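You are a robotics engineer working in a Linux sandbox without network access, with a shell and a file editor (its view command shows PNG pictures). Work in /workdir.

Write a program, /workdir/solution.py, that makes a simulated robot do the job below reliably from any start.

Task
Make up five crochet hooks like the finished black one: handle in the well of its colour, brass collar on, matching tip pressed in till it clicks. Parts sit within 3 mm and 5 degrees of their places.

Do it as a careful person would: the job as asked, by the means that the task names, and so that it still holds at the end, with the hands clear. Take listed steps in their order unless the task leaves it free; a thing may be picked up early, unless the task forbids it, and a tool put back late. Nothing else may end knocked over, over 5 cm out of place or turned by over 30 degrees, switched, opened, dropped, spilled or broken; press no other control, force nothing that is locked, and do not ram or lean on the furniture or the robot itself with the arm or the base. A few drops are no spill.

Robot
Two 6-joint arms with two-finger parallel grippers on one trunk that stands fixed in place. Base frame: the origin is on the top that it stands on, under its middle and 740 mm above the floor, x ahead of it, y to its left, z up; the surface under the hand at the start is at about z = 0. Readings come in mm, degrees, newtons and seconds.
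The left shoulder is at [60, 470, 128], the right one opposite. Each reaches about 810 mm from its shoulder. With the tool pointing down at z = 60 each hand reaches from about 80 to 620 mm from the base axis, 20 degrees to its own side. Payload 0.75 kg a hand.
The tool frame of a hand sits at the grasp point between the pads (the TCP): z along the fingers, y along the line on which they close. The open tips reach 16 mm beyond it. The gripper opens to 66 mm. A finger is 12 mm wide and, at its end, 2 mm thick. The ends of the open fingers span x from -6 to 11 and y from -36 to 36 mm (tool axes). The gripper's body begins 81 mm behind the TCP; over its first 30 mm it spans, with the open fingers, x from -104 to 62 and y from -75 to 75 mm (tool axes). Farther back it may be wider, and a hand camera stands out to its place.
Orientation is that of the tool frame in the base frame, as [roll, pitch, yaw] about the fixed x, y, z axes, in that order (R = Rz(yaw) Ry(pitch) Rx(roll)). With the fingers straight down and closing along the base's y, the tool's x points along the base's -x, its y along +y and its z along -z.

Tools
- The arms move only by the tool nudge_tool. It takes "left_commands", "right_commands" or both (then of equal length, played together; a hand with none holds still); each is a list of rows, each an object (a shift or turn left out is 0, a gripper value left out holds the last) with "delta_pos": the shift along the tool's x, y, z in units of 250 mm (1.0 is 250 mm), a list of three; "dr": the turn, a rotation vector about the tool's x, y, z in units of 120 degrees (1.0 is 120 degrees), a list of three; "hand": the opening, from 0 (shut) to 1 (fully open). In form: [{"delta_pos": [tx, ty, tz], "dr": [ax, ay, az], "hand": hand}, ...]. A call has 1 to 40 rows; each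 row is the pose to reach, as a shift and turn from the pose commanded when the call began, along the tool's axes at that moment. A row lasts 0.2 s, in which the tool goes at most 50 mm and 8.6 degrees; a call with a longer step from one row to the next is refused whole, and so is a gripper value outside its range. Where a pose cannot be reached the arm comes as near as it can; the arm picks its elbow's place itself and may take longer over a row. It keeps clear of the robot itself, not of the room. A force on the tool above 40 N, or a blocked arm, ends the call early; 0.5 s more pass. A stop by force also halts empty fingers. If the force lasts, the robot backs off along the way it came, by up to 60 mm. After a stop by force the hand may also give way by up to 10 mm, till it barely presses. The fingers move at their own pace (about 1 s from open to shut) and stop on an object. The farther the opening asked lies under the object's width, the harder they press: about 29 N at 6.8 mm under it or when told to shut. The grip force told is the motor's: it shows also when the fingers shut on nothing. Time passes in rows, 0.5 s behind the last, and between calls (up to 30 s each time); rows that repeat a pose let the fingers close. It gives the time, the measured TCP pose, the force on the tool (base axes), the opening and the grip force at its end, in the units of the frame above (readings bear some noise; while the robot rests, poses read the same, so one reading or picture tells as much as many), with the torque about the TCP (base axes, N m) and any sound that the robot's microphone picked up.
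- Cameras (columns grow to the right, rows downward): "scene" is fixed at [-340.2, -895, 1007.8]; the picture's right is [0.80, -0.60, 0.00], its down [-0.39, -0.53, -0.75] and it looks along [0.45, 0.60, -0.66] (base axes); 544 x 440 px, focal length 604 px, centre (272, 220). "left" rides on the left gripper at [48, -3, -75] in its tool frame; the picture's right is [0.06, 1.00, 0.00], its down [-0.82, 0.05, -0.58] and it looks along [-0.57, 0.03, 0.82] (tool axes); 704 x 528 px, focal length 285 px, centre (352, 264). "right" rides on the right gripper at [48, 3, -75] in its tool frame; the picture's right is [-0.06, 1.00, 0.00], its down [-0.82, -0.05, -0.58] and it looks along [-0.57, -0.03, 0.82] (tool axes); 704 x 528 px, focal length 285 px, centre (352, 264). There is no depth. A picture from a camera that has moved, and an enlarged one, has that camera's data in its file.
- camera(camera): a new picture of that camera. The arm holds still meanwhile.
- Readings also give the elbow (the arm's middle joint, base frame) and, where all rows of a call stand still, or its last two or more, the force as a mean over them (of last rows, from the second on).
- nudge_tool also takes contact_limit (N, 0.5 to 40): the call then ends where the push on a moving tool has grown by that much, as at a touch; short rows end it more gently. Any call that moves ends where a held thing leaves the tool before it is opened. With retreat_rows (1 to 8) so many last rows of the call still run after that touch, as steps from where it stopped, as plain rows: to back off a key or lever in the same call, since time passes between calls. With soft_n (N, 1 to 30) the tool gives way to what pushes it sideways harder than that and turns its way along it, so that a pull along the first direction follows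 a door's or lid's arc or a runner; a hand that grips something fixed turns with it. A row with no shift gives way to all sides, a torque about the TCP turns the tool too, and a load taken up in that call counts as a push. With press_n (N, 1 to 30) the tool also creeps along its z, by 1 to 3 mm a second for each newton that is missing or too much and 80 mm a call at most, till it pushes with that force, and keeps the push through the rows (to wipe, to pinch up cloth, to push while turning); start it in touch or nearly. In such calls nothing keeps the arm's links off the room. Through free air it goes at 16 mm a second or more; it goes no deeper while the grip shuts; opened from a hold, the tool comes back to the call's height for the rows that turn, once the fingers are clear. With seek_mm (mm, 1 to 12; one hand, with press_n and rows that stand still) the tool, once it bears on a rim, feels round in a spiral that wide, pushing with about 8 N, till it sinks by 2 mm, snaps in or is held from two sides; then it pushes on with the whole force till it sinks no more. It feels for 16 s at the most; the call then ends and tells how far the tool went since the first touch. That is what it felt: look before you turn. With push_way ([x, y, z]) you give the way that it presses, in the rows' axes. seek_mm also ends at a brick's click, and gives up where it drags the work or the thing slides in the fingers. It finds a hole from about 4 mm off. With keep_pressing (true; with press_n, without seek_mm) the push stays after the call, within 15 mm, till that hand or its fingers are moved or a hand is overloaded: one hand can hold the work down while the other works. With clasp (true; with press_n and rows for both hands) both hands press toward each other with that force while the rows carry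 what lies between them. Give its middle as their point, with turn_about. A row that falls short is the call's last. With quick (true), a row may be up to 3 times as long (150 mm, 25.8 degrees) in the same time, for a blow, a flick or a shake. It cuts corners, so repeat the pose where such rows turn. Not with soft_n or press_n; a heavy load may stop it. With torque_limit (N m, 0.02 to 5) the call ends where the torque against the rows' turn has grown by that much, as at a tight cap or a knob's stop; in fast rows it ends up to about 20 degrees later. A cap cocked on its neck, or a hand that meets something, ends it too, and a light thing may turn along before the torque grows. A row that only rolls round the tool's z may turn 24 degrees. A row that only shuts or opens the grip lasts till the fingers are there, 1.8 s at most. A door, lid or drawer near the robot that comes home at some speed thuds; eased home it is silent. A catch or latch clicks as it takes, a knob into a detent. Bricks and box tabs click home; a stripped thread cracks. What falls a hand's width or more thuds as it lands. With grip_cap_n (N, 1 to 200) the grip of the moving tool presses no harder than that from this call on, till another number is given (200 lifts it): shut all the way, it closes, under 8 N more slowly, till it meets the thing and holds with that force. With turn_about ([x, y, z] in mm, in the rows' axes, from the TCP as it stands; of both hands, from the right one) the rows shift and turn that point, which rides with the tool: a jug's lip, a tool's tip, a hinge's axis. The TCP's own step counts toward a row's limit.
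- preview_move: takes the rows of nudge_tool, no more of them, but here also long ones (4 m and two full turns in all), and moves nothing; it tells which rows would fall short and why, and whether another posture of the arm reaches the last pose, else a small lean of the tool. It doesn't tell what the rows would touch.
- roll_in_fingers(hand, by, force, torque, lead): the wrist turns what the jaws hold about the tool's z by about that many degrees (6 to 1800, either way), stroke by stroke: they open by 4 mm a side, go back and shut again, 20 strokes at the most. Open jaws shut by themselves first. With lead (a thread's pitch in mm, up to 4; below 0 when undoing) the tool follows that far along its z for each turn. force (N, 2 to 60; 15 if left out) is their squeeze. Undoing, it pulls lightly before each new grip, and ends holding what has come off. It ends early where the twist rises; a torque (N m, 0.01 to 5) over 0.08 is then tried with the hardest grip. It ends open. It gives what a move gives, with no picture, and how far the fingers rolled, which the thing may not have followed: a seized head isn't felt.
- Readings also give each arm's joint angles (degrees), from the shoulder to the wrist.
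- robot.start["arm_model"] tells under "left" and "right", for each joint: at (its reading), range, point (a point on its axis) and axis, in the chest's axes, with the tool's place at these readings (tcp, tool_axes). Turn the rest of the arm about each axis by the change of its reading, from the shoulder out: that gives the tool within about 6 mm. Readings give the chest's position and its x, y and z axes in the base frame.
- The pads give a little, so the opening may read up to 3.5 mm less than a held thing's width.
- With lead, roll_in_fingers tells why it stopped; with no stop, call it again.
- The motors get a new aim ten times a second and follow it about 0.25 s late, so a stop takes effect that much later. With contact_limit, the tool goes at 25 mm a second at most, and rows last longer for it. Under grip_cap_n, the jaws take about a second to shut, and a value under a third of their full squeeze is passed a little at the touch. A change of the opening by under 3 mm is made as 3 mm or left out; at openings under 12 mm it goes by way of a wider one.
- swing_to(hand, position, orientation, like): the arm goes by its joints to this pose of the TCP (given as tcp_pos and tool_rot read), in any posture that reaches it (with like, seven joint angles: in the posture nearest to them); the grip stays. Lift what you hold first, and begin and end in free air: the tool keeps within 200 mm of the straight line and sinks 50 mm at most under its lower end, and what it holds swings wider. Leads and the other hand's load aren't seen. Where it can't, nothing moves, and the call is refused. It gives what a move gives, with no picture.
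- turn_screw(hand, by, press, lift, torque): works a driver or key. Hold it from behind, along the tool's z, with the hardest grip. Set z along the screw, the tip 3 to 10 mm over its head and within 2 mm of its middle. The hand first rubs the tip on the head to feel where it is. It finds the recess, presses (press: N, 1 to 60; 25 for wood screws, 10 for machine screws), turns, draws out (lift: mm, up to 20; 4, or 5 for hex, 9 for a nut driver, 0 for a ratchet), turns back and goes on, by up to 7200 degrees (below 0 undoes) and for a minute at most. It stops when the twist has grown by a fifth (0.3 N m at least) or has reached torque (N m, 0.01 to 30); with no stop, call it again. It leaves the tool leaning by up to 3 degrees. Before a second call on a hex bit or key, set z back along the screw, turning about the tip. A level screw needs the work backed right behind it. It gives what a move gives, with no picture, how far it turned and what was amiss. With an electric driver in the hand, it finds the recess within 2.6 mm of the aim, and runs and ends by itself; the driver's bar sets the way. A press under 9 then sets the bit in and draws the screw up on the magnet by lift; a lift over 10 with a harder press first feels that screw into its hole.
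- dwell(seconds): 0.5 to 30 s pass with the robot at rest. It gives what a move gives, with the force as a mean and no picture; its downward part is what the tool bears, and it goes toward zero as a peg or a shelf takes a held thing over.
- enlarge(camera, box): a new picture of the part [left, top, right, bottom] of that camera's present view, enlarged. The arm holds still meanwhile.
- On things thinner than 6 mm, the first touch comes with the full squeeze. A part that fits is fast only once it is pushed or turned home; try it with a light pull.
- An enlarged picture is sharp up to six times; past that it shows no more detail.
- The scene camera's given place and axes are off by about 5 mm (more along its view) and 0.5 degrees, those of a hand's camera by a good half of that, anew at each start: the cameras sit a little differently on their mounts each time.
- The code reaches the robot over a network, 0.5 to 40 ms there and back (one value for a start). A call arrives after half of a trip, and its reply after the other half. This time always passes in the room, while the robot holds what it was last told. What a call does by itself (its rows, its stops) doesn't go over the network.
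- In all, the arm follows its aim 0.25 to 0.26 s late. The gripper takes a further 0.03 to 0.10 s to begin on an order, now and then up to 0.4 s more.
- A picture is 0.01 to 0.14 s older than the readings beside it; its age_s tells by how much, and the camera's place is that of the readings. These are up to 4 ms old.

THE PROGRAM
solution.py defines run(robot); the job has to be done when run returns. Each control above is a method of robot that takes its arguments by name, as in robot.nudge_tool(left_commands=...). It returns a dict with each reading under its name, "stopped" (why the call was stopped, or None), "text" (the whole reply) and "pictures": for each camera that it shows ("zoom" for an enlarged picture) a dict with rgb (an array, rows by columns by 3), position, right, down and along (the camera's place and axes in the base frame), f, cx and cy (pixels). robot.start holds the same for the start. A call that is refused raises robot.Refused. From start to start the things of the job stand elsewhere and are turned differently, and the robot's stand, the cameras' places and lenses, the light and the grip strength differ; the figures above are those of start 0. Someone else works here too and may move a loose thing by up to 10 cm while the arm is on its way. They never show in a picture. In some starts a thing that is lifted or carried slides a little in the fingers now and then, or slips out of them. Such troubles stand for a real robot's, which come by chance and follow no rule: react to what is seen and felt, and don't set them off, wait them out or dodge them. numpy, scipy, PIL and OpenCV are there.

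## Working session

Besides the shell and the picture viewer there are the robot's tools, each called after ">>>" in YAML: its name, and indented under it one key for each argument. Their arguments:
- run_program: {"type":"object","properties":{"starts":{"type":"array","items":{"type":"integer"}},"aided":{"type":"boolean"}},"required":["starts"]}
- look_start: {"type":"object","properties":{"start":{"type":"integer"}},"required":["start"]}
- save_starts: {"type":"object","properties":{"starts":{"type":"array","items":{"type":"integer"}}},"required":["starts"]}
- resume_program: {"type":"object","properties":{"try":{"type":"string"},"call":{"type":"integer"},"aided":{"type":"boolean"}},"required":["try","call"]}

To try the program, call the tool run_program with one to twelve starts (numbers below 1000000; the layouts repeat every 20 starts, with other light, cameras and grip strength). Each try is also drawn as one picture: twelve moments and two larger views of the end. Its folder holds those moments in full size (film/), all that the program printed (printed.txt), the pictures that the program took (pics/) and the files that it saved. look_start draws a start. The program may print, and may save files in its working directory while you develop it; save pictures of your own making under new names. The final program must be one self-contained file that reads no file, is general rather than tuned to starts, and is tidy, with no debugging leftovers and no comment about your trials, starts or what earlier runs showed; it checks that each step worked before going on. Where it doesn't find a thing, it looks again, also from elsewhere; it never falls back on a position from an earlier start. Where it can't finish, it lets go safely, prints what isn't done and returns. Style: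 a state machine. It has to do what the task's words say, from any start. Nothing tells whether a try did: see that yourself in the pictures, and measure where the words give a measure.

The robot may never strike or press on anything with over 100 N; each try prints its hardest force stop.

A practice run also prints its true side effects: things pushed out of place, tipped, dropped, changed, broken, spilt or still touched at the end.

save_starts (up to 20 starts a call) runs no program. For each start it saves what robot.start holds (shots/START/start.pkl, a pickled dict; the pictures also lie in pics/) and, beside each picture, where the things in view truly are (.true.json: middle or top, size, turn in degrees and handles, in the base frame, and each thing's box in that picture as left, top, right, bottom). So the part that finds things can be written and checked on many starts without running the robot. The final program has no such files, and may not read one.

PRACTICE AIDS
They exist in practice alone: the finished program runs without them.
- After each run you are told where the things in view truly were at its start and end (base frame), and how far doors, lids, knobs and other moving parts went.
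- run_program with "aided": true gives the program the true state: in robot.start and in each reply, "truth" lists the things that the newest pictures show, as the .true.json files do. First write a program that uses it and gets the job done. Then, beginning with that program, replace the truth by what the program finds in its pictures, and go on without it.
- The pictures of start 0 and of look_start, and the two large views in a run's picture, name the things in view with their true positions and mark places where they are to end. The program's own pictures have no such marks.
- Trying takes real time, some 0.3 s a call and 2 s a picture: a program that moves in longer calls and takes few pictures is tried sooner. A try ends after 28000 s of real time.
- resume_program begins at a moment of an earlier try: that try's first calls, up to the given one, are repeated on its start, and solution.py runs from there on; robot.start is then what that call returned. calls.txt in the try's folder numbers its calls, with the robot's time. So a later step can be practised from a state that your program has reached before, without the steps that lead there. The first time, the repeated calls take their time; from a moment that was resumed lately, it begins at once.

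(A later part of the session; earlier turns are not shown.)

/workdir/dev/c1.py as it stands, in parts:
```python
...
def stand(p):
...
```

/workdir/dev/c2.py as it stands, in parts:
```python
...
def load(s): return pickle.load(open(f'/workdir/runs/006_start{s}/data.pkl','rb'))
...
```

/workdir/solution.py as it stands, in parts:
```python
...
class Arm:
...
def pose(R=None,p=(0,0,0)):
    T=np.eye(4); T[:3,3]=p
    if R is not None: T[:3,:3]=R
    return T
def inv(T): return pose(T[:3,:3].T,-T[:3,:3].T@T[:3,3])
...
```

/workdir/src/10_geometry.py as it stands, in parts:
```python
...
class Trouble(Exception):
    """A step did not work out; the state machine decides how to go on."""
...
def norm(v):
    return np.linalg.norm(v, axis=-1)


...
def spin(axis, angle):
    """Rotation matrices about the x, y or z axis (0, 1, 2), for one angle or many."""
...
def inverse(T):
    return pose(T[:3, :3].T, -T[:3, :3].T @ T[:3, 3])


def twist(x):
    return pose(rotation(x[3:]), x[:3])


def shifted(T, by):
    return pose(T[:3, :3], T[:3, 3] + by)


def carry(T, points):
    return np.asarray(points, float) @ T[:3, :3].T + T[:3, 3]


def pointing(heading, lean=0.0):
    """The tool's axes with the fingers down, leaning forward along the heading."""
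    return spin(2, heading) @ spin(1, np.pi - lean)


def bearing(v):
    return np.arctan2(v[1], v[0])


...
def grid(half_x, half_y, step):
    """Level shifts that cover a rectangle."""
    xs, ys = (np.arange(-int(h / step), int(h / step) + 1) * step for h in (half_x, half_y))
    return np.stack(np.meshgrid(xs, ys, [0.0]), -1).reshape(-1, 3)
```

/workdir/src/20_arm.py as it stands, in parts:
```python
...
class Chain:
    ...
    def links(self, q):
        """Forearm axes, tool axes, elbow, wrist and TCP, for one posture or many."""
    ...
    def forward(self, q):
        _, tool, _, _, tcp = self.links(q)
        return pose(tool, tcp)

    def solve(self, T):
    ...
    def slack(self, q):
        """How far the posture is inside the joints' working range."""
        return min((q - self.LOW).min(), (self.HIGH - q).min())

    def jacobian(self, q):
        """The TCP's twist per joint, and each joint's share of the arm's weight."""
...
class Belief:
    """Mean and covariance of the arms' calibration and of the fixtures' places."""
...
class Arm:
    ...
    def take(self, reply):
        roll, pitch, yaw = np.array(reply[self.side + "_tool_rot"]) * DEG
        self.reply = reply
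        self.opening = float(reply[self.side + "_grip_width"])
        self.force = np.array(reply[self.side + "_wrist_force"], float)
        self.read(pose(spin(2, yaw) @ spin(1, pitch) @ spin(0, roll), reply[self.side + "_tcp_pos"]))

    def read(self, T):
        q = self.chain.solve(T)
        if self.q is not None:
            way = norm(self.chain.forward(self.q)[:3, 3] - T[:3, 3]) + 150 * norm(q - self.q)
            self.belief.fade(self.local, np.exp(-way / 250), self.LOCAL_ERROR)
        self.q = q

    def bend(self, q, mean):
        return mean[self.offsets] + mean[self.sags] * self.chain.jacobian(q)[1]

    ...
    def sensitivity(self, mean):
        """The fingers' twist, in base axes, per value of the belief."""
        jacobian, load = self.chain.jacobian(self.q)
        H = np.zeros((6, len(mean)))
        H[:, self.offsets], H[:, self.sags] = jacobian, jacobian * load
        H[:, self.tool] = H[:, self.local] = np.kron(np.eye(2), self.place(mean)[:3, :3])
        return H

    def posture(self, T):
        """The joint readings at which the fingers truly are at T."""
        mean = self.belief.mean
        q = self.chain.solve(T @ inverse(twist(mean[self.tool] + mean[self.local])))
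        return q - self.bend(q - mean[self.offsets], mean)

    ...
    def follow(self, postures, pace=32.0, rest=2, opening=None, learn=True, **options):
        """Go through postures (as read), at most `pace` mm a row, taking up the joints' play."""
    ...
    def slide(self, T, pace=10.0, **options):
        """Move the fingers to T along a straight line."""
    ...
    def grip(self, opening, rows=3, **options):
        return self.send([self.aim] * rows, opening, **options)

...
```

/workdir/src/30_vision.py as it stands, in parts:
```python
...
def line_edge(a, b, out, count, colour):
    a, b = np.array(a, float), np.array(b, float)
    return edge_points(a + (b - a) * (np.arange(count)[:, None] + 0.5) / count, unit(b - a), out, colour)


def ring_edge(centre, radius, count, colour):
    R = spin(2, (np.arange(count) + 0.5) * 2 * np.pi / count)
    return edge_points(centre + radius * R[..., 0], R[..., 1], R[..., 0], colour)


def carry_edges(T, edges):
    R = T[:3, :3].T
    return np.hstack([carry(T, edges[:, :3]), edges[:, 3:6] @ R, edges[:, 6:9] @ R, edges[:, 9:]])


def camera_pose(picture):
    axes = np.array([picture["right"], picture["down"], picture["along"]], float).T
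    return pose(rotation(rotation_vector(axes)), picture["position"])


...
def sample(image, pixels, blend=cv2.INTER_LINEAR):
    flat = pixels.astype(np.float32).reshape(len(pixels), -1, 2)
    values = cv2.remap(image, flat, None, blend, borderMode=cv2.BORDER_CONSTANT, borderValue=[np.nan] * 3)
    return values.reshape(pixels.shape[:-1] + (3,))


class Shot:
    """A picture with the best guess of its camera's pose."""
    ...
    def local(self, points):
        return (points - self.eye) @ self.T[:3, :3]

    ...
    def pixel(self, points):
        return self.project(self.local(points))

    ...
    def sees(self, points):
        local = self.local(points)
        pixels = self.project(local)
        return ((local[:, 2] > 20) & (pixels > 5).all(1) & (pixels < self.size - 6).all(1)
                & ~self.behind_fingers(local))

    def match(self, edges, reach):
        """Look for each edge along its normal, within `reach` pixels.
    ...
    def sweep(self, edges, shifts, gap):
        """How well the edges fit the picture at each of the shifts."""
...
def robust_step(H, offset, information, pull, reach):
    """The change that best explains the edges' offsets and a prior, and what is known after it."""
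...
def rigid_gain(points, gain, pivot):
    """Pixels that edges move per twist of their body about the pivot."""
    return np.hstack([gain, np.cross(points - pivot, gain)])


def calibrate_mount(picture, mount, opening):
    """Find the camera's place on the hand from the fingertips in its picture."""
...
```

```bash
cd /workdir/src
cat > 40_things.py <<'E'

# ---------------------------------------------------------------- the things of the job

WELL_DEPTH, BOARD_TOP = 28.0, 19.0
SHANKS = dict(zip(COLOURS, (6, 7, 8, 9, 10)), black=12)


class Fixture:
    """A block that stands on the table and carries parts."""

    def __init__(self, name, size, belief):
        self.name, self.size, self.belief = name, np.array(size, float), belief
        self.slots = belief.add([1.0, 1.0, 0.01])
        self.top, self.found = size[2], False

    def place(self, mean=None):
        x, y, yaw = (self.belief.mean if mean is None else mean)[self.slots]
        return pose(spin(2, yaw), (x, y, 0))

    def covers(self, point, margin=0.0):
        return (np.abs(carry(inverse(self.place()), point))[:2] < self.size[:2] / 2 + margin).all()

    def sides(self):
        for axis, sign in itertools.product((0, 1), (-1, 1)):
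            out, along = sign * np.eye(3)[axis], np.eye(3)[1 - axis] * self.size / 2
            yield out * self.size / 2 - along, out * self.size / 2 + along, out, int(norm(along) / 6)

    def edges(self, T, eye):
        eye, lift, edges = carry(inverse(T), eye), self.top * UP, []
        for a, b, out, count in self.sides():
            facing = (eye - a) @ out > 0
            edges.append(line_edge(a + lift * (not facing), b + lift * (not facing), out, count, "grey"))
        return carry_edges(T, np.vstack(edges))


class Stand(Fixture):
    """The wooden stand: six wells in a row, each with a dot of its colour beside it."""

    def __init__(self, belief):
        super().__init__("stand", (300, 80, 39), belief)
        self.wells = {c: np.array([48.0 * k - 120, 11.9, self.top]) for k, c in enumerate(SHANKS)}
        self.dots = {c: well - [0, 35.2, 0] for c, well in self.wells.items()}
        self.model = np.vstack(
            [ring_edge(dot, 9.8, 14, colour) for colour, dot in self.dots.items()]
            + [ring_edge(self.wells[colour], 9.4, 10, "black") for colour in COLOURS]
            + [line_edge(a + self.top * UP, b + self.top * UP, out, count // 2 + 2, "light")
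               for a, b, out, count in self.sides()])

    def edges(self, T, eye):
        return carry_edges(T, self.model)


class Part:
    """A turned part. Its frame has the origin at the foot and z along the axis."""

    def __init__(self, kind, colour):
        self.kind, self.colour = kind, colour
        self.holder, self.local = None, None
        if kind == "handle":
            self.bodies = [(0, 90, 9.0), (90, 102, 6.3)]
            self.bore, self.outlined = 3.6, 2
        elif kind == "collar":
            self.bodies = [(0, 12, 9.0)]
            self.bore, self.outlined = 6.7, 1
        else:
            shank = SHANKS[colour] / 2
            self.bodies = [(0, 11, 3.0), (11, 14, 7.5), (14, 46, shank), (46, 76, shank + 1)]
            self.bore, self.outlined = None, 3
        self.length = self.bodies[-1][1]

    def __str__(self):
        return f"{self.colour} {self.kind}"

    def place(self):
        return self.local if self.holder is None else self.holder.place() @ self.local

    def put(self, T, holder):
        self.holder = holder
        self.local = T if holder is None else inverse(holder.place()) @ T

    def gap(self, T, eye, points, beyond=1.0):
        """How far the lines of sight to the points pass outside the part."""
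        eye, rays = carry(inverse(T), eye), (points - eye) @ T[:3, :3]
        nearest = -(rays[:, :2] @ eye[:2]) / np.maximum((rays[:, :2] ** 2).sum(1), 1e-9)
        gap = np.full(len(points), np.inf)
        for low, high, radius in self.bodies:
            ends = np.sort((np.array([[low], [high]]) - eye[2]) / (rays[:, 2] + 1e-9), axis=0)
            first, last = np.maximum(ends[0], 0), np.minimum(ends[1], beyond)
            miss = norm(eye[:2] + np.clip(nearest, first, last)[:, None] * rays[:, :2]) - radius
            gap = np.where(first <= last, np.minimum(gap, miss), gap)
        return gap

    def edges(self, T, eye):
        """The outline as seen from the eye, and the mouth of the bore."""
        seen_from, edges = carry(inverse(T), eye), []
        for low, high, radius in self.bodies[:self.outlined]:
            edges += [ring_edge(z * UP, radius, 20, self.colour) for z in (low, high) if z < 46 or self.bore]
            if norm(seen_from[:2]) > 1.3 * radius:
                for side in (-1, 1):
                    out = spin(2, bearing(seen_from) + side * np.arccos(radius / norm(seen_from[:2])))[:, 0]
                    edges.append(line_edge(radius * out + low * UP, radius * out + high * UP, out,
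                                           int((high - low) / 8) + 2, self.colour))
        edges = carry_edges(T, np.vstack(edges))
        edges = edges[self.gap(T, eye, edges[:, :3] + 0.15 * edges[:, 6:9], np.inf) > 0]
        if self.bore and not 0 < seen_from[2] < self.length:
            mouth = ring_edge(self.length * UP * (seen_from[2] > 0), self.bore, int(2.5 * self.bore), "black")
            edges = np.vstack([edges, carry_edges(T, mouth)])
        return edges

    def balls(self, T):
        """Spheres (centre and radius) that stand in for the part."""
        rows = [(z, radius) for low, high, radius in self.bodies
                for z in np.linspace(low + min(3, (high - low) / 2), high - min(3, (high - low) / 2), int((high - low) / 12) + 1)]
        heights, radii = np.array(rows).T
        return np.c_[carry(T, heights[:, None] * UP), radii]

E
cat > 50_world.py <<'E'

# ---------------------------------------------------------------- what the robot knows

class World:
    """The arms, the fixtures and the parts; looks that update them, and moves among them."""

    def __init__(self, robot):
        self.robot, self.belief = robot, Belief()
        self.left, self.right = self.arms = [Arm(robot, side, self.belief) for side in ("left", "right")]
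        self.stand = Stand(self.belief)
        self.rack = Fixture("handle board", (190, 170, BOARD_TOP), self.belief)
        self.tray = Fixture("tip board", (240, 190, BOARD_TOP), self.belief)
        self.fixtures = [self.stand, self.rack, self.tray]
        self.handles = {colour: Part("handle", colour) for colour in COLOURS}
        self.tips = {colour: Part("tip", colour) for colour in COLOURS}
        self.collars = [Part("collar", "brass") for _ in COLOURS]
        self.sample = [Part("handle", "black"), Part("tip", "black")]
        seat = self.stand.wells["black"] - WELL_DEPTH * UP
        for part, height in zip(self.sample, (0, 91)):
            part.holder, part.local = self.stand, pose(p=seat + height * UP)

    def parts(self):
        """The parts whose places are known."""
        every = [*self.handles.values(), *self.collars, *self.tips.values(), *self.sample]
        return [part for part in every if part.local is not None and getattr(part.holder, "found", True)]

    def support(self, point):
        """The fixture under a point (None for the table) and the height of its top."""
        for fixture in self.fixtures:
            if fixture.found and fixture.covers(point):
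                return fixture, fixture.top
        return None, 0.0

    # ------------------------------------------------------------ looking

    def snap(self, arm):
        picture = self.robot.camera(camera=arm.side)["pictures"][arm.side]
        arm.read(camera_pose(picture) @ inverse(arm.read_mount))
        return Shot(picture, arm.place() @ arm.mount, arm.mount, arm.opening)

    def zoom(self, arm, shot, point, factor=3):
        """An enlarged picture about a point, from where the shot was taken."""
        half = shot.size // (2 * factor)
        centre = np.clip(shot.pixel(point), half, shot.size - half).astype(int)
        box = [*(centre - half).tolist(), *(centre + half).tolist()]
        picture = self.robot.enlarge(camera=arm.side, box=box)["pictures"]["zoom"]
        return Shot(picture, shot.T, arm.mount, arm.opening)

    def visible(self, shot, edges, but=None):
        edges = edges[shot.sees(edges[:, :3])]
        for part in self.parts():
            if part is not but and len(edges):
                edges = edges[part.gap(part.place(), shot.eye, edges[:, :3]) > 1.0]
        return edges

    def align(self, arm, shot, fixture, guess, loose):
        """Fit the belief to a fixture's edges, starting from a guess of the fixture's place.

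        Returns the share of the edges that fit, how surprising the fit is, and the new belief.
        """
        prior, cover, slots = self.belief.mean.copy(), self.belief.cover.copy(), fixture.slots
        mean = prior.copy()
        mean[slots] = guess
        if loose:
            prior[slots] = guess
        cover[slots, slots] += np.square([60, 60, 0.4] if loose else [0.15, 0.15, 0.001])
        information = np.linalg.inv(cover)
        for reach in (10, 7, 4, 2, 2):
            tool, T = arm.place(mean), fixture.place(mean)
            shot.T = tool @ arm.mount
            edges = self.visible(shot, fixture.edges(T, shot.eye))
            if len(edges) < 12:
                return 0.0, 0.0, None
            offset, seen, gain = shot.match(edges, reach)
            H = -rigid_gain(edges[:, :3], gain, tool[:3, 3]) @ arm.sensitivity(mean)
            H[:, slots] = rigid_gain(edges[:, :3], gain, T[:3, 3])[:, [0, 1, 5]]
            step, total = robust_step(H[seen], offset[seen], information, prior - mean, reach)
            mean += step
        share = np.mean(seen & (np.abs(offset - H @ step) < 0.9))
        return share, (mean - prior) @ information @ (mean - prior), (mean, np.linalg.inv(total))

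    def guesses(self, shot, fixture, centre, half):
        """The best places (x, y, yaw) for a fixture in a rectangle of the table."""
        def best(centre, shifts, yaws, gap, stride):
            for yaw in yaws:
                edges = fixture.edges(pose(spin(2, yaw), [*centre, 0]), shot.eye)[::stride]
                score = shot.sweep(edges, shifts, gap)
                yield score.max(), np.r_[centre + shifts[score.argmax(), :2], yaw]

        turn = 360 if fixture is self.stand else 180
        rough = sorted(best(centre, grid(*half, 8), np.arange(0, turn, 5) * DEG, 8, 2), key=lambda r: -r[0])
        fine = [max(best(g[:2], grid(15, 15, 2.5), g[2] + np.arange(-4, 5, 2) * DEG, 4, 1), key=lambda r: r[0])
                for _, g in rough[:4]]
        return [g for _, g in sorted(fine, key=lambda r: -r[0])]

    def fix(self, arm, shot, fixture, search=None):
        """Update the belief from a fixture in a shot; `search` is a rectangle to find it in."""
        known = self.belief.mean[fixture.slots]
        period = 2 * np.pi if fixture is self.stand else np.pi
        done = False
        shot.T = arm.place() @ arm.mount
        for guess in [known] if search is None else self.guesses(shot, fixture, *search)[:2]:
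            guess[2] -= period * np.round((guess[2] - known[2]) / period)
            for loose in (False, True)[not fixture.found:]:
                share, surprise, belief = self.align(arm, shot, fixture, guess, loose)
                done = share > (0.6 if loose else 0.5) and surprise < 35
                self.note('fix', arm.side, fixture.name, loose, share, surprise, guess)
                if done:
                    self.belief.mean, self.belief.cover = belief
                    fixture.found = True
                    break
            if done:
                break
        shot.T = arm.place() @ arm.mount
        return done

    def note(self, *a):
        pass

    def look(self, arm):
        shot = self.snap(arm)
        counts = [(len(self.visible(shot, f.edges(f.place(), shot.eye))), f) for f in self.fixtures if f.found]
        for count, fixture in sorted(counts, key=lambda c: -c[0]):
            if count >= 20 and norm(fixture.place()[:3, 3] - shot.eye) < 520:
                self.fix(arm, shot, fixture) or self.fix(arm, shot, fixture, (fixture.place()[:2, 3], (130, 130)))
        return shot

    def fit(self, shot, part, T, frame, spread, reaches=(8, 5, 3, 2, 2)):
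        """Fit a part's pose to a shot, from T, with a prior spread of twists in a frame.

        Returns the pose, the share of the visible edges that fit, and their number.
        """
        change, fitted = np.zeros(6), T
        information = np.diag(1 / np.square(spread))
        floor = self.support(T[:3, 3])[1]
        for reach in reaches:
            edges = part.edges(fitted, shot.eye)
            edges = self.visible(shot, edges[edges[:, 2] > floor + 1], but=part)
            if len(edges) < 8:
                return T, 0.0, 0
            offset, seen, gain = shot.match(edges, reach)
            H = rigid_gain(edges[:, :3], gain, carry(frame, change[:3])) @ np.kron(np.eye(2), frame[:3, :3])
            step, _ = robust_step(H[seen], offset[seen], information, -change, reach)
            change = change + step
            fitted = frame @ twist(change) @ inverse(frame) @ T
        good = seen & (np.abs(offset - H @ step) < 0.5 * reach)
        self.note('fit', shot, part, edges, offset, good, change)
        return fitted, good.mean(), good.sum()

    def hunt(self, shot, part, T, half):
        """Shifts of the pose T within a rectangle at which the part may be, the best first."""
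        found, cell = [], grid(24, 24, 1.5)
        for tile in grid(half[0] + 24, half[1] + 24, 48):
            there = shifted(T, tile)
            if shot.sees(carry(there, np.linspace(0, part.length, 3)[:, None] * UP)).any():
                edges = part.edges(there, shot.eye)
                edges = edges[edges[:, 2] > self.support(there[:3, 3])[1] + 1]
                if len(edges):
                    score = shot.sweep(edges, cell, 1.6) / len(edges)
                    found.append((score.max(), shifted(there, cell[score.argmax()])))
        return [T for score, T in sorted(found, key=lambda f: -f[0]) if score > 0.08]

    # ------------------------------------------------------------ moving

    def clearance(self, arm, postures, opening, held=None, but=()):
        """The least distance from the arm to anything else, for each posture."""
        centres, radii = arm.balls(postures, opening, held)
        other = self.arms[arm is self.left]
        others, sizes = other.balls(other.q[None], other.opening)
        balls = [np.c_[others[0], sizes], [(0, 0, z, 60) for z in range(0, 600, 60)]]
        balls += [part.balls(part.place()) for part in self.parts() if part.holder is not arm and part not in but]
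        balls = np.vstack(balls)
        flat = centres.reshape(-1, 3)
        squares = (flat ** 2).sum(1)[:, None] - 2 * flat @ balls[:, :3].T + (balls[:, :3] ** 2).sum(1)
        gap = np.minimum((np.sqrt(np.abs(squares)) - balls[:, 3]).min(1), flat[:, 2])
        for fixture in self.fixtures:
            if fixture.found:
                outside = np.abs(carry(inverse(fixture.place()), flat)) - fixture.size * [0.5, 0.5, 1]
                gap = np.minimum(gap, norm(np.maximum(outside, 0)))
        return (gap.reshape(len(postures), -1) - radii).min(1)

    def travel(self, arm, T, opening=None):
        """Take the hand to T on a way that keeps clear of everything."""
        chain, start, goal = arm.chain, arm.q, arm.posture(T)
        if chain.slack(goal) < -4 * DEG:
            raise Trouble("out of reach")
        held = arm.held and arm.held.balls(arm.held.local)
        width = max(arm.opening, opening or 0)

        def raised(q, height, inward=0.0):
            there = shifted(chain.forward(q), height * UP - inward * spin(2, q[0])[:, 0])
            return np.clip(chain.solve(there), np.minimum(chain.LOW, q), np.maximum(chain.HIGH, q))

        ends = [chain.forward(q) for q in (start, goal)]
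        room = self.clearance(arm, np.array([start, goal]), width, held)

        def cost(a, b):
            length = norm(chain.forward(a)[:3, 3] - chain.forward(b)[:3, 3]) + 60 * np.abs(a - b).max()
            if length < 1:
                return 0.0, np.inf
            postures = np.linspace(a, b, int(length / 12) + 2)
            tcp = chain.links(postures)[4]
            need = np.min([r + 0.3 * norm(tcp - end[:3, 3]) for r, end in zip(room, ends)], 0).clip(max=28)
            gap = self.clearance(arm, postures, width, held)
            return length + 40 + 60 * np.maximum(need - gap, 0).max() + 2000 * (gap.min() < min(3, *room) - 1), gap.min()

        lifts = (0, 30, 65, 105, 150)
        ups, downs = ([raised(q, h) if h else q for h in lifts] for q in (start, goal))
        up_costs, down_costs = [cost(start, q)[0] for q in ups], [cost(q, goal)[0] for q in downs]
        best, way = np.inf, None
        for detour in (None, (40, 0), (40, 110), (0, -90), (110, 110)):
            for i, j in sorted(np.ndindex(5, 5), key=lambda p: up_costs[p[0]] + down_costs[p[1]]):
                middle = [ups[i], downs[j]]
                if detour:
                    middle.insert(1, raised((ups[i] + downs[j]) / 2, *detour))
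                total = up_costs[i] + down_costs[j]
                if total + norm(chain.forward(ups[i])[:3, 3] - chain.forward(downs[j])[:3, 3]) < best:
                    total += sum(cost(a, b)[0] for a, b in zip(middle, middle[1:]))
                    if total < best:
                        best, way = total, middle + [goal]
            if best < 1800:
                break
        self.note('travel', arm.side, best, room)
        if best > 3000:
            raise Trouble("no clear way")
        if not arm.follow(way, opening=opening):
            raise Trouble("the arm was stopped on its way")

E
cat > ../dev/build.sh <<'E'
#!/bin/bash
# usage: build.sh [suffix files...]
cd /workdir; cat src/[0-9]*.py "$@" > solution.py; python3 -c "import ast;ast.parse(open('solution.py').read())"; cat src/[0-9]*.py > dev/core.py
E
chmod +x ../dev/build.sh; cp ../solution.py ../dev/old_sysid.py; ../dev/build.sh
cat > ../dev/t1.py <<'E'
import sys,pickle,time; sys.path.insert(0,'/workdir/dev')
from core import *
np.set_printoptions(suppress=True,precision=2,linewidth=200)
class Fake:
    def __init__(s,start): s.start=start; s.pic=None
    def camera(s,camera): return {'pictures':{camera:s.pic}}
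def draw(shot,items,z=2):
    im=cv2.resize(np.clip(shot.rgb[:,:,::-1],0,255).astype('uint8'),None,fx=z,fy=z,interpolation=cv2.INTER_CUBIC)
    for u,col in items:
        for p in u: cv2.circle(im,tuple(((p+0.5)*z*8-4).astype(int).tolist()),8,col,-1,cv2.LINE_AA,3)
    return im
for s in (1,2,9):
    d=pickle.load(open(f'/workdir/runs/006_start{s}/data.pkl','rb')); r=Fake(d['start']); w=World(r)
    log=[]
    w.note=lambda *a: log.append(a)
    for arm in w.arms:
        arm.mount,sh=calibrate_mount(r.start['pictures'][arm.side],arm.read_mount,66); print('mount',(arm.mount-arm.read_mount)[:3,3],sh)
    for i,e in enumerate(d['D'][:20]):
        arm=w.arms[e['side']=='right']; r.pic=e['pic']; t=time.time(); log.clear()
        shot=w.look(arm)
        for f,c,h in((w.stand,(300,-130),(150,250)),(w.rack,(300,150),(150,200)),(w.tray,(300,-450),(150,200))):
            if not f.found and (f is w.stand and i>=13 or f is w.rack and i<8 or f is w.tray and i>=8): w.fix(arm,shot,f,(np.array(c),h))
        print(s,i,round(time.time()-t,1),[(a[2][:4],int(a[3]),round(a[4],2),round(a[5])) for a in log if a[0]=='fix'])
    for f in w.fixtures: print(f.name,w.belief.mean[f.slots]*[1,1,1/DEG],np.sqrt(np.diag(w.belief.cover)[f.slots]))
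    print([t for t in d['start']['truth'] if t['name']=='hook stand'])
E
python3 ../dev/t1.py
```

```text
mount [ 3.72 -2.46 -4.8 ] 0.984375
mount [-4.8  -1.55  1.35] 1.0
1 0 0.2 [('hand', 1, np.float64(0.91), 1)]
1 1 0.0 [('hand', 0, np.float64(0.91), 0)]
1 2 0.0 [('hand', 0, np.float64(0.94), 0)]
1 3 0.0 [('hand', 0, np.float64(0.88), 2)]
1 4 0.0 [('hand', 0, np.float64(0.9), 2)]
1 5 0.0 [('hand', 0, np.float64(0.82), 2)]
1 6 0.0 [('hand', 0, np.float64(0.87), 1)]
1 7 0.0 [('hand', 0, np.float64(1.0), 0)]
1 8 0.2 [('tip ', 1, np.float64(0.98), 1)]
1 9 0.0 [('tip ', 0, np.float64(0.98), 0)]
1 10 0.0 [('tip ', 0, np.float64(1.0), 2)]
1 11 0.1 [('tip ', 0, np.float64(0.96), 0)]
1 12 0.0 [('tip ', 0, np.float64(1.0), 1)]
1 13 0.9 [('hand', 0, np.float64(0.67), 2), ('stan', 1, np.float64(0.99), 1)]
1 14 0.0 [('stan', 0, np.float64(1.0), 1), ('tip ', 0, np.float64(1.0), 4)]
1 15 0.0 [('stan', 0, np.float64(0.97), 1)]
1 16 0.2 [('stan', 0, np.float64(0.96), 1), ('hand', 0, np.float64(0.38), 6), ('hand', 1, np.float64(0.38), 0), ('hand', 0, np.float64(0.38), 5), ('hand', 1, np.float64(0.9), 0)]
1 17 0.1 [('stan', 0, np.float64(0.96), 1), ('hand', 0, np.float64(0.81), 0)]
1 18 0.1 [('stan', 0, np.float64(0.97), 3), ('hand', 0, np.float64(0.79), 0)]
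1 19 0.1 [('stan', 0, np.float64(0.96), 0), ('hand', 0, np.float64(0.8), 0)]
stand [ 326.93 -139.97   21.22] [1.36 0.92 0.  ]
handle board [308.14 166.16  80.28] [1.45 0.91 0.  ]
tip board [ 284.75 -422.94  -87.18] [1.56 0.89 0.  ]
[{'name': 'hook stand', 'centre': [309.0, -131.0, 20.0], 'size': [300.0, 80.0, 39.0], 'yaw': 23.0, 'tilt': 0, 'foot_top_z': [0.0, 39.0]}]
mount [-0.16  0.35 -1.88] 1.0
mount [-0.88 -1.06  0.27] 1.0
2 0 0.2 [('hand', 1, np.float64(0.93), 5)]
2 1 0.0 [('hand', 0, np.float64(0.92), 1)]
2 2 0.0 [('hand', 0, np.float64(0.98), 0)]
2 3 0.0 [('hand', 0, np.float64(0.93), 1)]
2 4 0.0 [('hand', 0, np.float64(0.86), 0)]
2 5 0.0 [('hand', 0, np.float64(0.84), 4)]
2 6 0.0 [('hand', 0, np.float64(0.85), 1)]
2 7 0.0 [('hand', 0, np.float64(1.0), 2)]
2 8 0.3 [('tip ', 1, np.float64(0.96), 1)]
2 9 0.0 [('tip ', 0, np.float64(0.98), 1)]
2 10 0.0 [('tip ', 0, np.float64(1.0), 1)]
2 11 0.0 [('tip ', 0, np.float64(1.0), 0)]
2 12 0.0 [('tip ', 0, np.float64(1.0), 1)]
2 13 1.7 [('tip ', 0, np.float64(0.97), 0), ('stan', 1, np.float64(0.99), 4)]
2 14 0.1 [('stan', 0, np.float64(1.0), 1), ('hand', 0, np.float64(0.91), 1)]
2 15 0.1 [('stan', 0, np.float64(1.0), 3)]
2 16 0.1 [('stan', 0, np.float64(1.0), 1), ('hand', 0, np.float64(0.82), 5)]
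2 17 0.1 [('stan', 0, np.float64(0.99), 1), ('hand', 0, np.float64(0.77), 0)]
2 18 0.1 [('stan', 0, np.float64(1.0), 2), ('hand', 0, np.float64(0.85), 0)]
2 19 0.1 [('stan', 0, np.float64(1.0), 2), ('hand', 0, np.float64(0.83), 1)]
stand [ 258.92 -144.49  147.99] [1.01 0.82 0.  ]
handle board [342.02 190.27 -84.61] [1.15 0.9  0.  ]
tip board [ 308.88 -425.35   80.26] [1.15 0.82 0.  ]
[{'name': 'hook stand', 'centre': [255.0, -142.0, 20.0], 'size': [300.0, 80.0, 39.0], 'yaw': 149.0, 'tilt': 0, 'foot_top_z': [0.0, 39.0]}]
mount [-3.79  4.03  8.84] 1.0
mount [-3.54  1.08  3.54] 1.0
9 0 0.2 [('hand', 1, np.float64(0.88), 3)]
9 1 0.0 [('hand', 0, np.float64(0.9), 0)]
9 2 0.0 [('hand', 0, np.float64(0.96), 0)]
9 3 0.0 [('hand', 0, np.float64(0.88), 1)]
9 4 0.0 [('hand', 0, np.float64(0.86), 0)]
9 5 0.0 [('hand', 0, np.float64(0.72), 30)]
9 6 0.0 [('hand', 0, np.float64(0.9), 8)]
9 7 0.0 [('hand', 0, np.float64(1.0), 2)]
9 8 0.2 [('tip ', 1, np.float64(0.95), 2)]
9 9 0.0 [('tip ', 0, np.float64(0.98), 1)]
9 10 0.0 [('tip ', 0, np.float64(1.0), 1)]
9 11 0.0 [('tip ', 0, np.float64(0.96), 0)]
9 12 0.0 [('tip ', 0, np.float64(1.0), 1)]
9 13 0.9 [('hand', 0, np.float64(0.93), 2), ('stan', 1, np.float64(1.0), 0)]
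9 14 0.1 [('stan', 0, np.float64(1.0), 1), ('tip ', 0, np.float64(1.0), 2), ('hand', 0, np.float64(1.0), 1)]
9 15 0.1 [('stan', 0, np.float64(0.94), 0)]
9 16 0.1 [('stan', 0, np.float64(0.98), 0)]
9 17 0.1 [('stan', 0, np.float64(1.0), 0)]
9 18 0.1 [('stan', 0, np.float64(0.98), 0)]
9 19 0.1 [('stan', 0, np.float64(1.0), 0)]
stand [ 271.33 -146.95 -138.  ] [1.03 0.84 0.  ]
handle board [316.34 141.1   80.92] [1.16 0.81 0.  ]
tip board [ 312.24 -466.06   89.92] [1.17 0.81 0.  ]
[{'name': 'hook stand', 'centre': [275.0, -146.0, 20.0], 'size': [300.0, 80.0, 39.0], 'yaw': -138.0, 'tilt': 0, 'foot_top_z': [0.0, 39.0]}]
```

```bash
cd /workdir; python3 - <<'E'
import re
p='src/20_arm.py'; s=open(p).read()
s=s.replace("""        jacobian, load = self.chain.jacobian(self.q)
        H = np""","""        jacobian, load = self.chain.jacobian(self.q + self.bend(self.q, mean))
        H = np""")
open(p,'w').write(s)
p='dev/t1.py'; s=open(p).read()
s=s.replace("round(a[4],2)","round(float(a[4]),2)").replace("        print(s,i,","        if any(a[0]=='fix' and (a[4]<.7 or a[5]>8) for a in log): print(s,i,")
s=s.replace("    for f in w.fixtures: print","    for a in w.arms: print(w.belief.mean[a.offsets]/DEG,w.belief.mean[a.sags]/DEG,w.belief.mean[a.tool]*[1,1,1,57,57,57])\n    for f in w.fixtures: print")
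open(p,'w').write(s)
E
dev/build.sh; python3 dev/t1.py
```

```text
mount [ 3.72 -2.46 -4.8 ] 0.984375
mount [-4.8  -1.55  1.35] 1.0
1 13 0.8 [('hand', 0, 0.68, 2), ('stan', 1, 0.99, 1)]
1 16 0.3 [('stan', 0, 0.96, 1), ('hand', 0, 0.38, 6), ('hand', 1, 0.42, 0), ('hand', 0, 0.38, 6), ('hand', 1, 0.9, 0)]
[-0.03 -0.3   0.01 -1.43 -0.04 -1.46] [0.   0.02 0.02 0.21 0.04 0.  ] [ 0.34 -0.08 -0.43  0.29  0.12 -0.06]
[-1.55  0.51 -0.53 -0.89 -1.58 -2.35] [ 0.   -0.03  0.01  0.04  0.01  0.  ] [ 0.43 -0.34 -0.17  0.08 -0.23 -0.09]
stand [ 326.79 -140.05   21.18] [1.37 0.93 0.  ]
handle board [308.17 166.09  80.25] [1.44 0.92 0.  ]
tip board [ 284.45 -423.1   -87.21] [1.58 0.9  0.  ]
[{'name': 'hook stand', 'centre': [309.0, -131.0, 20.0], 'size': [300.0, 80.0, 39.0], 'yaw': 23.0, 'tilt': 0, 'foot_top_z': [0.0, 39.0]}]
mount [-0.16  0.35 -1.88] 1.0
mount [-0.88 -1.06  0.27] 1.0
[-1.35 -0.04  0.09  1.78 -4.   -0.02] [ 0.   -0.01  0.06  0.2   0.    0.  ] [-0.03  0.73 -0.2  -0.11  0.01 -0.  ]
[ 0.01  0.29 -0.79 -1.4  -0.11 -1.05] [0.   0.04 0.13 0.06 0.01 0.  ] [ 1.15  0.96  0.3  -0.02 -0.03 -0.04]
stand [ 258.87 -144.47  147.99] [1.01 0.82 0.  ]
handle board [341.98 190.28 -84.61] [1.15 0.9  0.  ]
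tip board [ 308.81 -425.34   80.26] [1.15 0.82 0.  ]
[{'name': 'hook stand', 'centre': [255.0, -142.0, 20.0], 'size': [300.0, 80.0, 39.0], 'yaw': 149.0, 'tilt': 0, 'foot_top_z': [0.0, 39.0]}]
mount [-3.79  4.03  8.84] 1.0
mount [-3.54  1.08  3.54] 1.0
9 5 0.0 [('hand', 0, 0.67, 30)]
9 6 0.0 [('hand', 0, 0.9, 8)]
[-1.31 -0.62  0.05  3.15  0.21  0.98] [ 0.    0.1   0.11 -0.01  0.27  0.  ] [-0.03  0.34 -0.94 -0.02  0.09  0.04]
[ 0.62  0.18 -0.32 -2.05  1.6  -1.23] [ 0.    0.02  0.04 -0.06 -0.    0.  ] [-0.46  0.19 -0.25  0.04 -0.07 -0.05]
stand [ 271.47 -146.97 -138.  ] [1.02 0.84 0.  ]
handle board [316.42 141.06  80.93] [1.16 0.81 0.  ]
tip board [ 312.27 -466.14   89.92] [1.17 0.8  0.  ]
[{'name': 'hook stand', 'centre': [275.0, -146.0, 20.0], 'size': [300.0, 80.0, 39.0], 'yaw': -138.0, 'tilt': 0, 'foot_top_z': [0.0, 39.0]}]
```

```bash
cd /workdir; python3 - <<'E'
p='src/50_world.py'; s=open(p).read()
s=s.replace("""        edges = edges[shot.sees(edges[:, :3])]
        for part""","""        rays = shot.eye - edges[:, :3]
        edges = edges[shot.sees(edges[:, :3]) & (but is not None or True) & ((norm(rays) ** 2 < 650 * rays[:, 2]) | (but is not None))]
        for part""").replace(" & (but is not None or True)","")
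s=s.replace("if count >= 20 and norm(fixture.place()[:3, 3] - shot.eye) < 520:","if count >= 20:")
s=s.replace("share > (0.6 if loose else 0.5)","share > (0.7 if loose else 0.6)")
open(p,'w').write(s)
E
cat > dev/dbg.py <<'E'


# ---- dev hooks
import pickle, time, os
np.set_printoptions(suppress=True, precision=2, linewidth=200)
_LOG = open('log.txt', 'w')
_N = [0]
_LAST = {'shot': None, 'im': None, 'name': None}
def L(*a):
    print(*[round(float(x), 2) if isinstance(x, (float, np.floating)) else x for x in a], file=_LOG, flush=True)
def _canvas(shot):
    if _LAST['shot'] is not shot:
        _N[0] += 1
        _LAST.update(shot=shot, name='v%03d.jpg' % _N[0], im=cv2.resize(np.clip(shot.rgb[:, :, ::-1], 0, 255).astype('uint8'), None, fx=1.5, fy=1.5, interpolation=cv2.INTER_CUBIC))
    return _LAST['im']
def _dots(shot, P, col):
    im = _canvas(shot)
    for p in shot.pixel(P): cv2.circle(im, tuple(np.clip((p + 0.5) * 1.5 * 8 - 4, -1e5, 1e5).astype(int).tolist()), 8, col, -1, cv2.LINE_AA, 3)
def _note(self, kind, *a):
    if kind == 'fit':
        shot, part, edges, offset, good, change = a
        _dots(shot, edges[good, :3], (0, 255, 0)); _dots(shot, edges[~good, :3], (0, 0, 255))
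        cv2.imwrite(_LAST['name'], _LAST['im'])
        L('   fit', _LAST['name'], part, 'share', good.mean(), len(good), 'bias', np.median(offset), change[:3], change[3:] / DEG)
    else:
        L('  ', kind, *a)
World.note = _note
_send = Arm.send
def _dsend(self, aims, opening=None, **o):
    r = _send(self, aims, opening, **o); rep = self.reply
    L('    mv', self.side[0], 't', rep['time'], 'n', len(aims), 'at', self.place()[:3, 3], 'lag', (self.q - self.chain.solve(self.aim)) / DEG, 'F', self.force, 'w', self.opening, rep[self.side + '_grasp_force'], o or '', rep['stopped'] or '', rep.get('sound', ''))
    if o or not r: L('    TEXT', rep['text'][:400].replace('\n', ' | '), [k for k in rep if not k.startswith(('left_', 'right_', 'chest'))])
    return r
Arm.send = _dsend
E
cat > dev/e6.py <<'E'

def run(robot):
    w = World(robot); Lh, R = w.arms
    for arm in w.arms:
        arm.mount, sh = calibrate_mount(robot.start['pictures'][arm.side], arm.read_mount, arm.opening); L('mount', sh)
    def over(arm, p, lean=0, heading=None):
        return pose(pointing(bearing(np.array(p) - arm.chain.shoulder) if heading is None else heading, lean), p)
    def find(arm, part, shot, fx):
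        T0 = shifted(fx.place(), UP * {'handle': 6, 'collar': 19, 'tip': 8}[part.kind]); t = time.time()
        for T in w.hunt(shot, part, T0, (130, 130))[:8]:
            if any(norm(p.place()[:2, 3] - T[:2, 3]) < 15 for p in w.parts()): continue
            T, share, n = w.fit(shot, part, T, T, [4, 4, .3, .01, .01, .001])
            if share > .6:
                part.put(T, fx); L('found', part, part.local[:3, 3], time.time() - t); return
        L('NOT found', part)
    w.travel(Lh, over(Lh, [290, 150, 260])); shot = w.look(Lh)
    w.fix(Lh, shot, w.rack, (np.array([300, 150]), (150, 200)))
    for p in w.handles.values(): find(Lh, p, shot, w.rack)
    w.travel(Lh, over(Lh, [330, 460, 280]))
    w.travel(R, over(R, [290, -450, 260])); shot = w.look(R)
    w.fix(R, shot, w.tray, (np.array([300, -450]), (150, 200)))
    for p in [*w.tips.values(), *w.collars]: find(R, p, shot, w.tray)
    w.travel(R, over(R, [290, -130, 260])); shot = w.look(R)
    w.fix(R, shot, w.stand, (np.array([300, -130]), (150, 250)))
    Z = []
    def keep(tag, arm, shot, P, k=4):
        z = w.zoom(arm, shot, P, k); Z.append((tag, z.rgb.astype('uint8'), z.T, z.focal, z.centre, w.stand.place(), w.tray.place(), w.rack.place())); return z
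    # the black hook from the side
    c = w.sample[0].place()[:3, 3] * [1, 1, 0]; h = bearing(c - R.chain.shoulder)
    for dh in (0, 0.6):
        w.travel(R, over(R, c - 60 * spin(2, h + dh)[:, 0] + [0, 0, 190], 15 * DEG, h + dh)); shot = w.look(R)
        for z in (45, 105, 155): keep('black', R, shot, c + z * UP, 3)
    def pick(arm, part, height, heading, lean, opening):
        def goal(up):
            T = part.place(); Rr = pointing(heading, lean)
            return pose(Rr, carry(T, height * UP) + up * UP - Rr @ [2.9, 0, 11])
        def refit(shot):
            T = part.place(); T = pose(part.holder.place()[:3, :3], [*T[:2, 3], {'handle': 6, 'collar': 19, 'tip': 8}[part.kind]])
            T, share, n = w.fit(shot, part, T, T, [3, 3, .3, .02, .02, .001]); part.put(T, part.holder)
        top = part.length - height
        w.travel(arm, goal(top + 50), opening); shot = w.look(arm); refit(shot); keep(str(part) + ' above', arm, shot, carry(part.place(), part.length / 2 * UP))
        for up in (top + 15, 8, 2):
            arm.slide(goal(up)); L('err', arm.place()[:3, 3] - goal(up)[:3, 3]); shot = w.look(arm); refit(shot); L('err', arm.place()[:3, 3] - goal(up)[:3, 3])
        arm.slide(goal(0)); L('err', arm.place()[:3, 3] - goal(0)[:3, 3]); before = inverse(arm.place()) @ part.place()
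        arm.grip(0, 4); part.put(part.place(), arm); arm.held = part; at = arm.place()
        arm.slide(shifted(at, 35 * UP))
        for k in range(2):
            shot = w.look(arm); frame = arm.place() @ pose(p=[2.9, 0, 11])
            T, share, n = w.fit(shot, part, part.place(), frame, [3, 1, 3, .05, .15, .05]); part.put(T, arm)
            L('held', part, 'before', carry(before, height * UP), before[:3, 2], 'now', carry(part.local, height * UP), part.local[:3, 2])
            z = keep(str(part) + ' held', arm, shot, carry(T, (height * .6) * UP), 3)
            T, share, n = w.fit(z, part, part.place(), frame, [3, 1, 3, .05, .15, .05], (12, 8, 5, 4, 4)); part.put(T, arm)
            L('held zoom', carry(part.local, height * UP), part.local[:3, 2])
            if k == 0:
                up = arm.place(); arm.slide(shifted(up, 90 * UP), 30); arm.slide(up, 30)
        for up in (20, 15, 8, 0.5): arm.slide(shifted(at, up * UP))
        arm.grip(opening); arm.held = None; part.put(part.place(), w.support(part.place()[:3, 3])[0])
        arm.slide(goal(top + 30)); refit(w.look(arm))
    try:
        hd = bearing(w.tray.place()[:3, 3] - R.chain.shoulder)
        pick(R, w.collars[0], 8, hd, 0, 36)
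        pick(R, w.tips['blue'], 27, hd, 0, 30)
        pick(R, w.tips['red'], 27, hd + 1.5, 0, 30)
        w.travel(R, over(R, [290, -450, 260]))
        pick(Lh, w.handles['green'], 78, bearing(w.rack.place()[:3, 3] - Lh.chain.shoulder), 0, 40)
        pick(Lh, w.handles['yellow'], 78, bearing(w.rack.place()[:3, 3] - Lh.chain.shoulder), 25 * DEG, 40)
        T = shifted(Lh.chain.forward(Lh.q), 40 * UP); from scipy.spatial.transform import Rotation
        rep = robot.swing_to(hand='left', position=T[:3, 3].tolist(), orientation=Rotation.from_matrix(T[:3, :3]).as_euler('xyz', degrees=True).tolist())
        Lh.take(rep); Lh.aim = T; L('swing', rep['text'][:300], (Lh.q - Lh.chain.solve(T)) / DEG); Lh.grip(None)
    finally:
        pickle.dump(Z, open('zoom.pkl', 'wb'))
E
dev/build.sh dev/dbg.py dev/e6.py
```

```text
(no output)
```

>>> run_program:
  starts: [1,2]

```text
start 1: the program ran to its end; ended at 190 s after 147 calls; force stops 0; side effects: none; picture: runs/008_start1/film.png
truly, at the start (base frame, mm): hook stand middle [309.0, -131.0, 20.0], turned 23.0 degrees; hook handle middle [329.0, 197.0, 57.0], turned -98.0 degrees; brass collar middle [213.0, -324.0, 25.0], turned -85.0 degrees; hook handle middle [244.0, 239.0, 57.0], turned -98.0 degrees; brass collar middle [217.0, -371.0, 25.0], turned -85.0 degrees; hook handle middle [228.0, 120.0, 57.0], turned -98.0 degrees; brass collar middle [221.0, -419.0, 25.0], turned -85.0 degrees; hook handle middle [321.0, 137.0, 57.0], turned -98.0 degrees; brass collar middle [225.0, -467.0, 25.0], turned -85.0 degrees; hook handle middle [236.0, 179.0, 57.0], turned -98.0 degrees; brass collar middle [228.0, -515.0, 25.0], turned -85.0 degrees; hook tip middle [285.0, -414.0, 46.0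], turned -85.0 degrees; hook tip middle [343.0, -445.0, 46.0], turned -85.0 degrees; hook tip middle [291.0, -484.0, 46.0], turned -85.0 degrees; hook tip middle [280.0, -344.0, 46.0], turned -85.0 degrees; hook tip middle [337.0, -375.0, 46.0], turned -85.0 degrees
truly, at the end (base frame, mm): hook stand middle [309.0, -131.0, 20.0], turned 23.0 degrees; hook handle middle [329.0, 196.0, 57.0], turned -98.0 degrees; brass collar middle [213.0, -324.0, 25.0], turned -85.0 degrees; hook handle middle [244.0, 238.0, 57.0], turned -98.0 degrees; brass collar middle [217.0, -371.0, 25.0], turned -85.0 degrees; hook handle middle [228.0, 119.0, 57.0], turned -98.0 degrees; brass collar middle [221.0, -419.0, 25.0], turned -85.0 degrees; hook handle middle [320.0, 137.0, 57.0], turned -109.0 degrees; brass collar middle [225.0, -467.0, 25.0], turned -85.0 degrees; hook handle middle [236.0, 179.0, 57.0], turned -98.0 degrees; brass collar middle [229.0, -515.0, 25.0], turned -86.0 degrees; hook tip middle [286.0, -414.0, 46.0], turned -85.0 degrees; hook tip middle [344.0, -445.0, 46.0], turned -86.0 degrees; hook tip middle [291.0, -484.0, 46.0], turned -85.0 degrees; hook tip middle [279.0, -344.0, 46.0], turned -85.0 degrees; hook tip middle [337.0, -375.0, 46.0], turned -85.0 degrees

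start 2: the program ran to its end; ended at 194 s after 147 calls; force stops 0; side effects: none; picture: runs/008_start2/film.png
truly, at the start (base frame, mm): hook stand middle [255.0, -142.0, 20.0], turned 149.0 degrees; hook handle middle [375.0, 227.0, 57.0], turned -84.0 degrees; brass collar middle [269.0, -318.0, 25.0], turned -99.0 degrees; hook handle middle [282.0, 247.0, 57.0], turned -84.0 degrees; brass collar middle [261.0, -366.0, 25.0], turned -99.0 degrees; hook handle middle [295.0, 128.0, 57.0], turned -84.0 degrees; brass collar middle [253.0, -413.0, 25.0], turned -99.0 degrees; hook handle middle [381.0, 168.0, 57.0], turned -84.0 degrees; brass collar middle [246.0, -460.0, 25.0], turned -99.0 degrees; hook handle middle [289.0, 188.0, 57.0], turned -84.0 degrees; brass collar middle [238.0, -508.0, 25.0], turned -99.0 degrees; hook tip middle [317.0, -423.0, 46.0], turned -99.0 degrees; hook tip middle [366.0, -467.0, 46.0], turned -99.0 degrees; hook tip middle [306.0, -492.0, 46.0], turned -99.0 degrees; hook tip middle [329.0, -354.0, 46.0], turned -99.0 degrees; hook tip middle [377.0, -398.0, 46.0], turned -99.0 degrees
truly, at the end (base frame, mm): hook stand middle [255.0, -142.0, 20.0], turned 149.0 degrees; hook handle middle [375.0, 227.0, 57.0], turned -84.0 degrees; brass collar middle [269.0, -318.0, 25.0], turned -99.0 degrees; hook handle middle [282.0, 247.0, 57.0], turned -84.0 degrees; brass collar middle [261.0, -366.0, 25.0], turned -99.0 degrees; hook handle middle [294.0, 128.0, 57.0], turned -84.0 degrees; brass collar middle [253.0, -413.0, 25.0], turned -99.0 degrees; hook handle middle [382.0, 167.0, 57.0], turned -84.0 degrees; brass collar middle [246.0, -460.0, 25.0], turned -99.0 degrees; hook handle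 middle [289.0, 188.0, 57.0], turned -84.0 degrees; brass collar middle [238.0, -507.0, 25.0], turned -101.0 degrees; hook tip middle [317.0, -423.0, 46.0], turned -99.0 degrees; hook tip middle [367.0, -467.0, 46.0], turned -99.0 degrees; hook tip middle [306.0, -492.0, 46.0], turned -99.0 degrees; hook tip middle [329.0, -355.0, 46.0], turned -98.0 degrees; hook tip middle [377.0, -398.0, 46.0], turned -99.0 degrees
```

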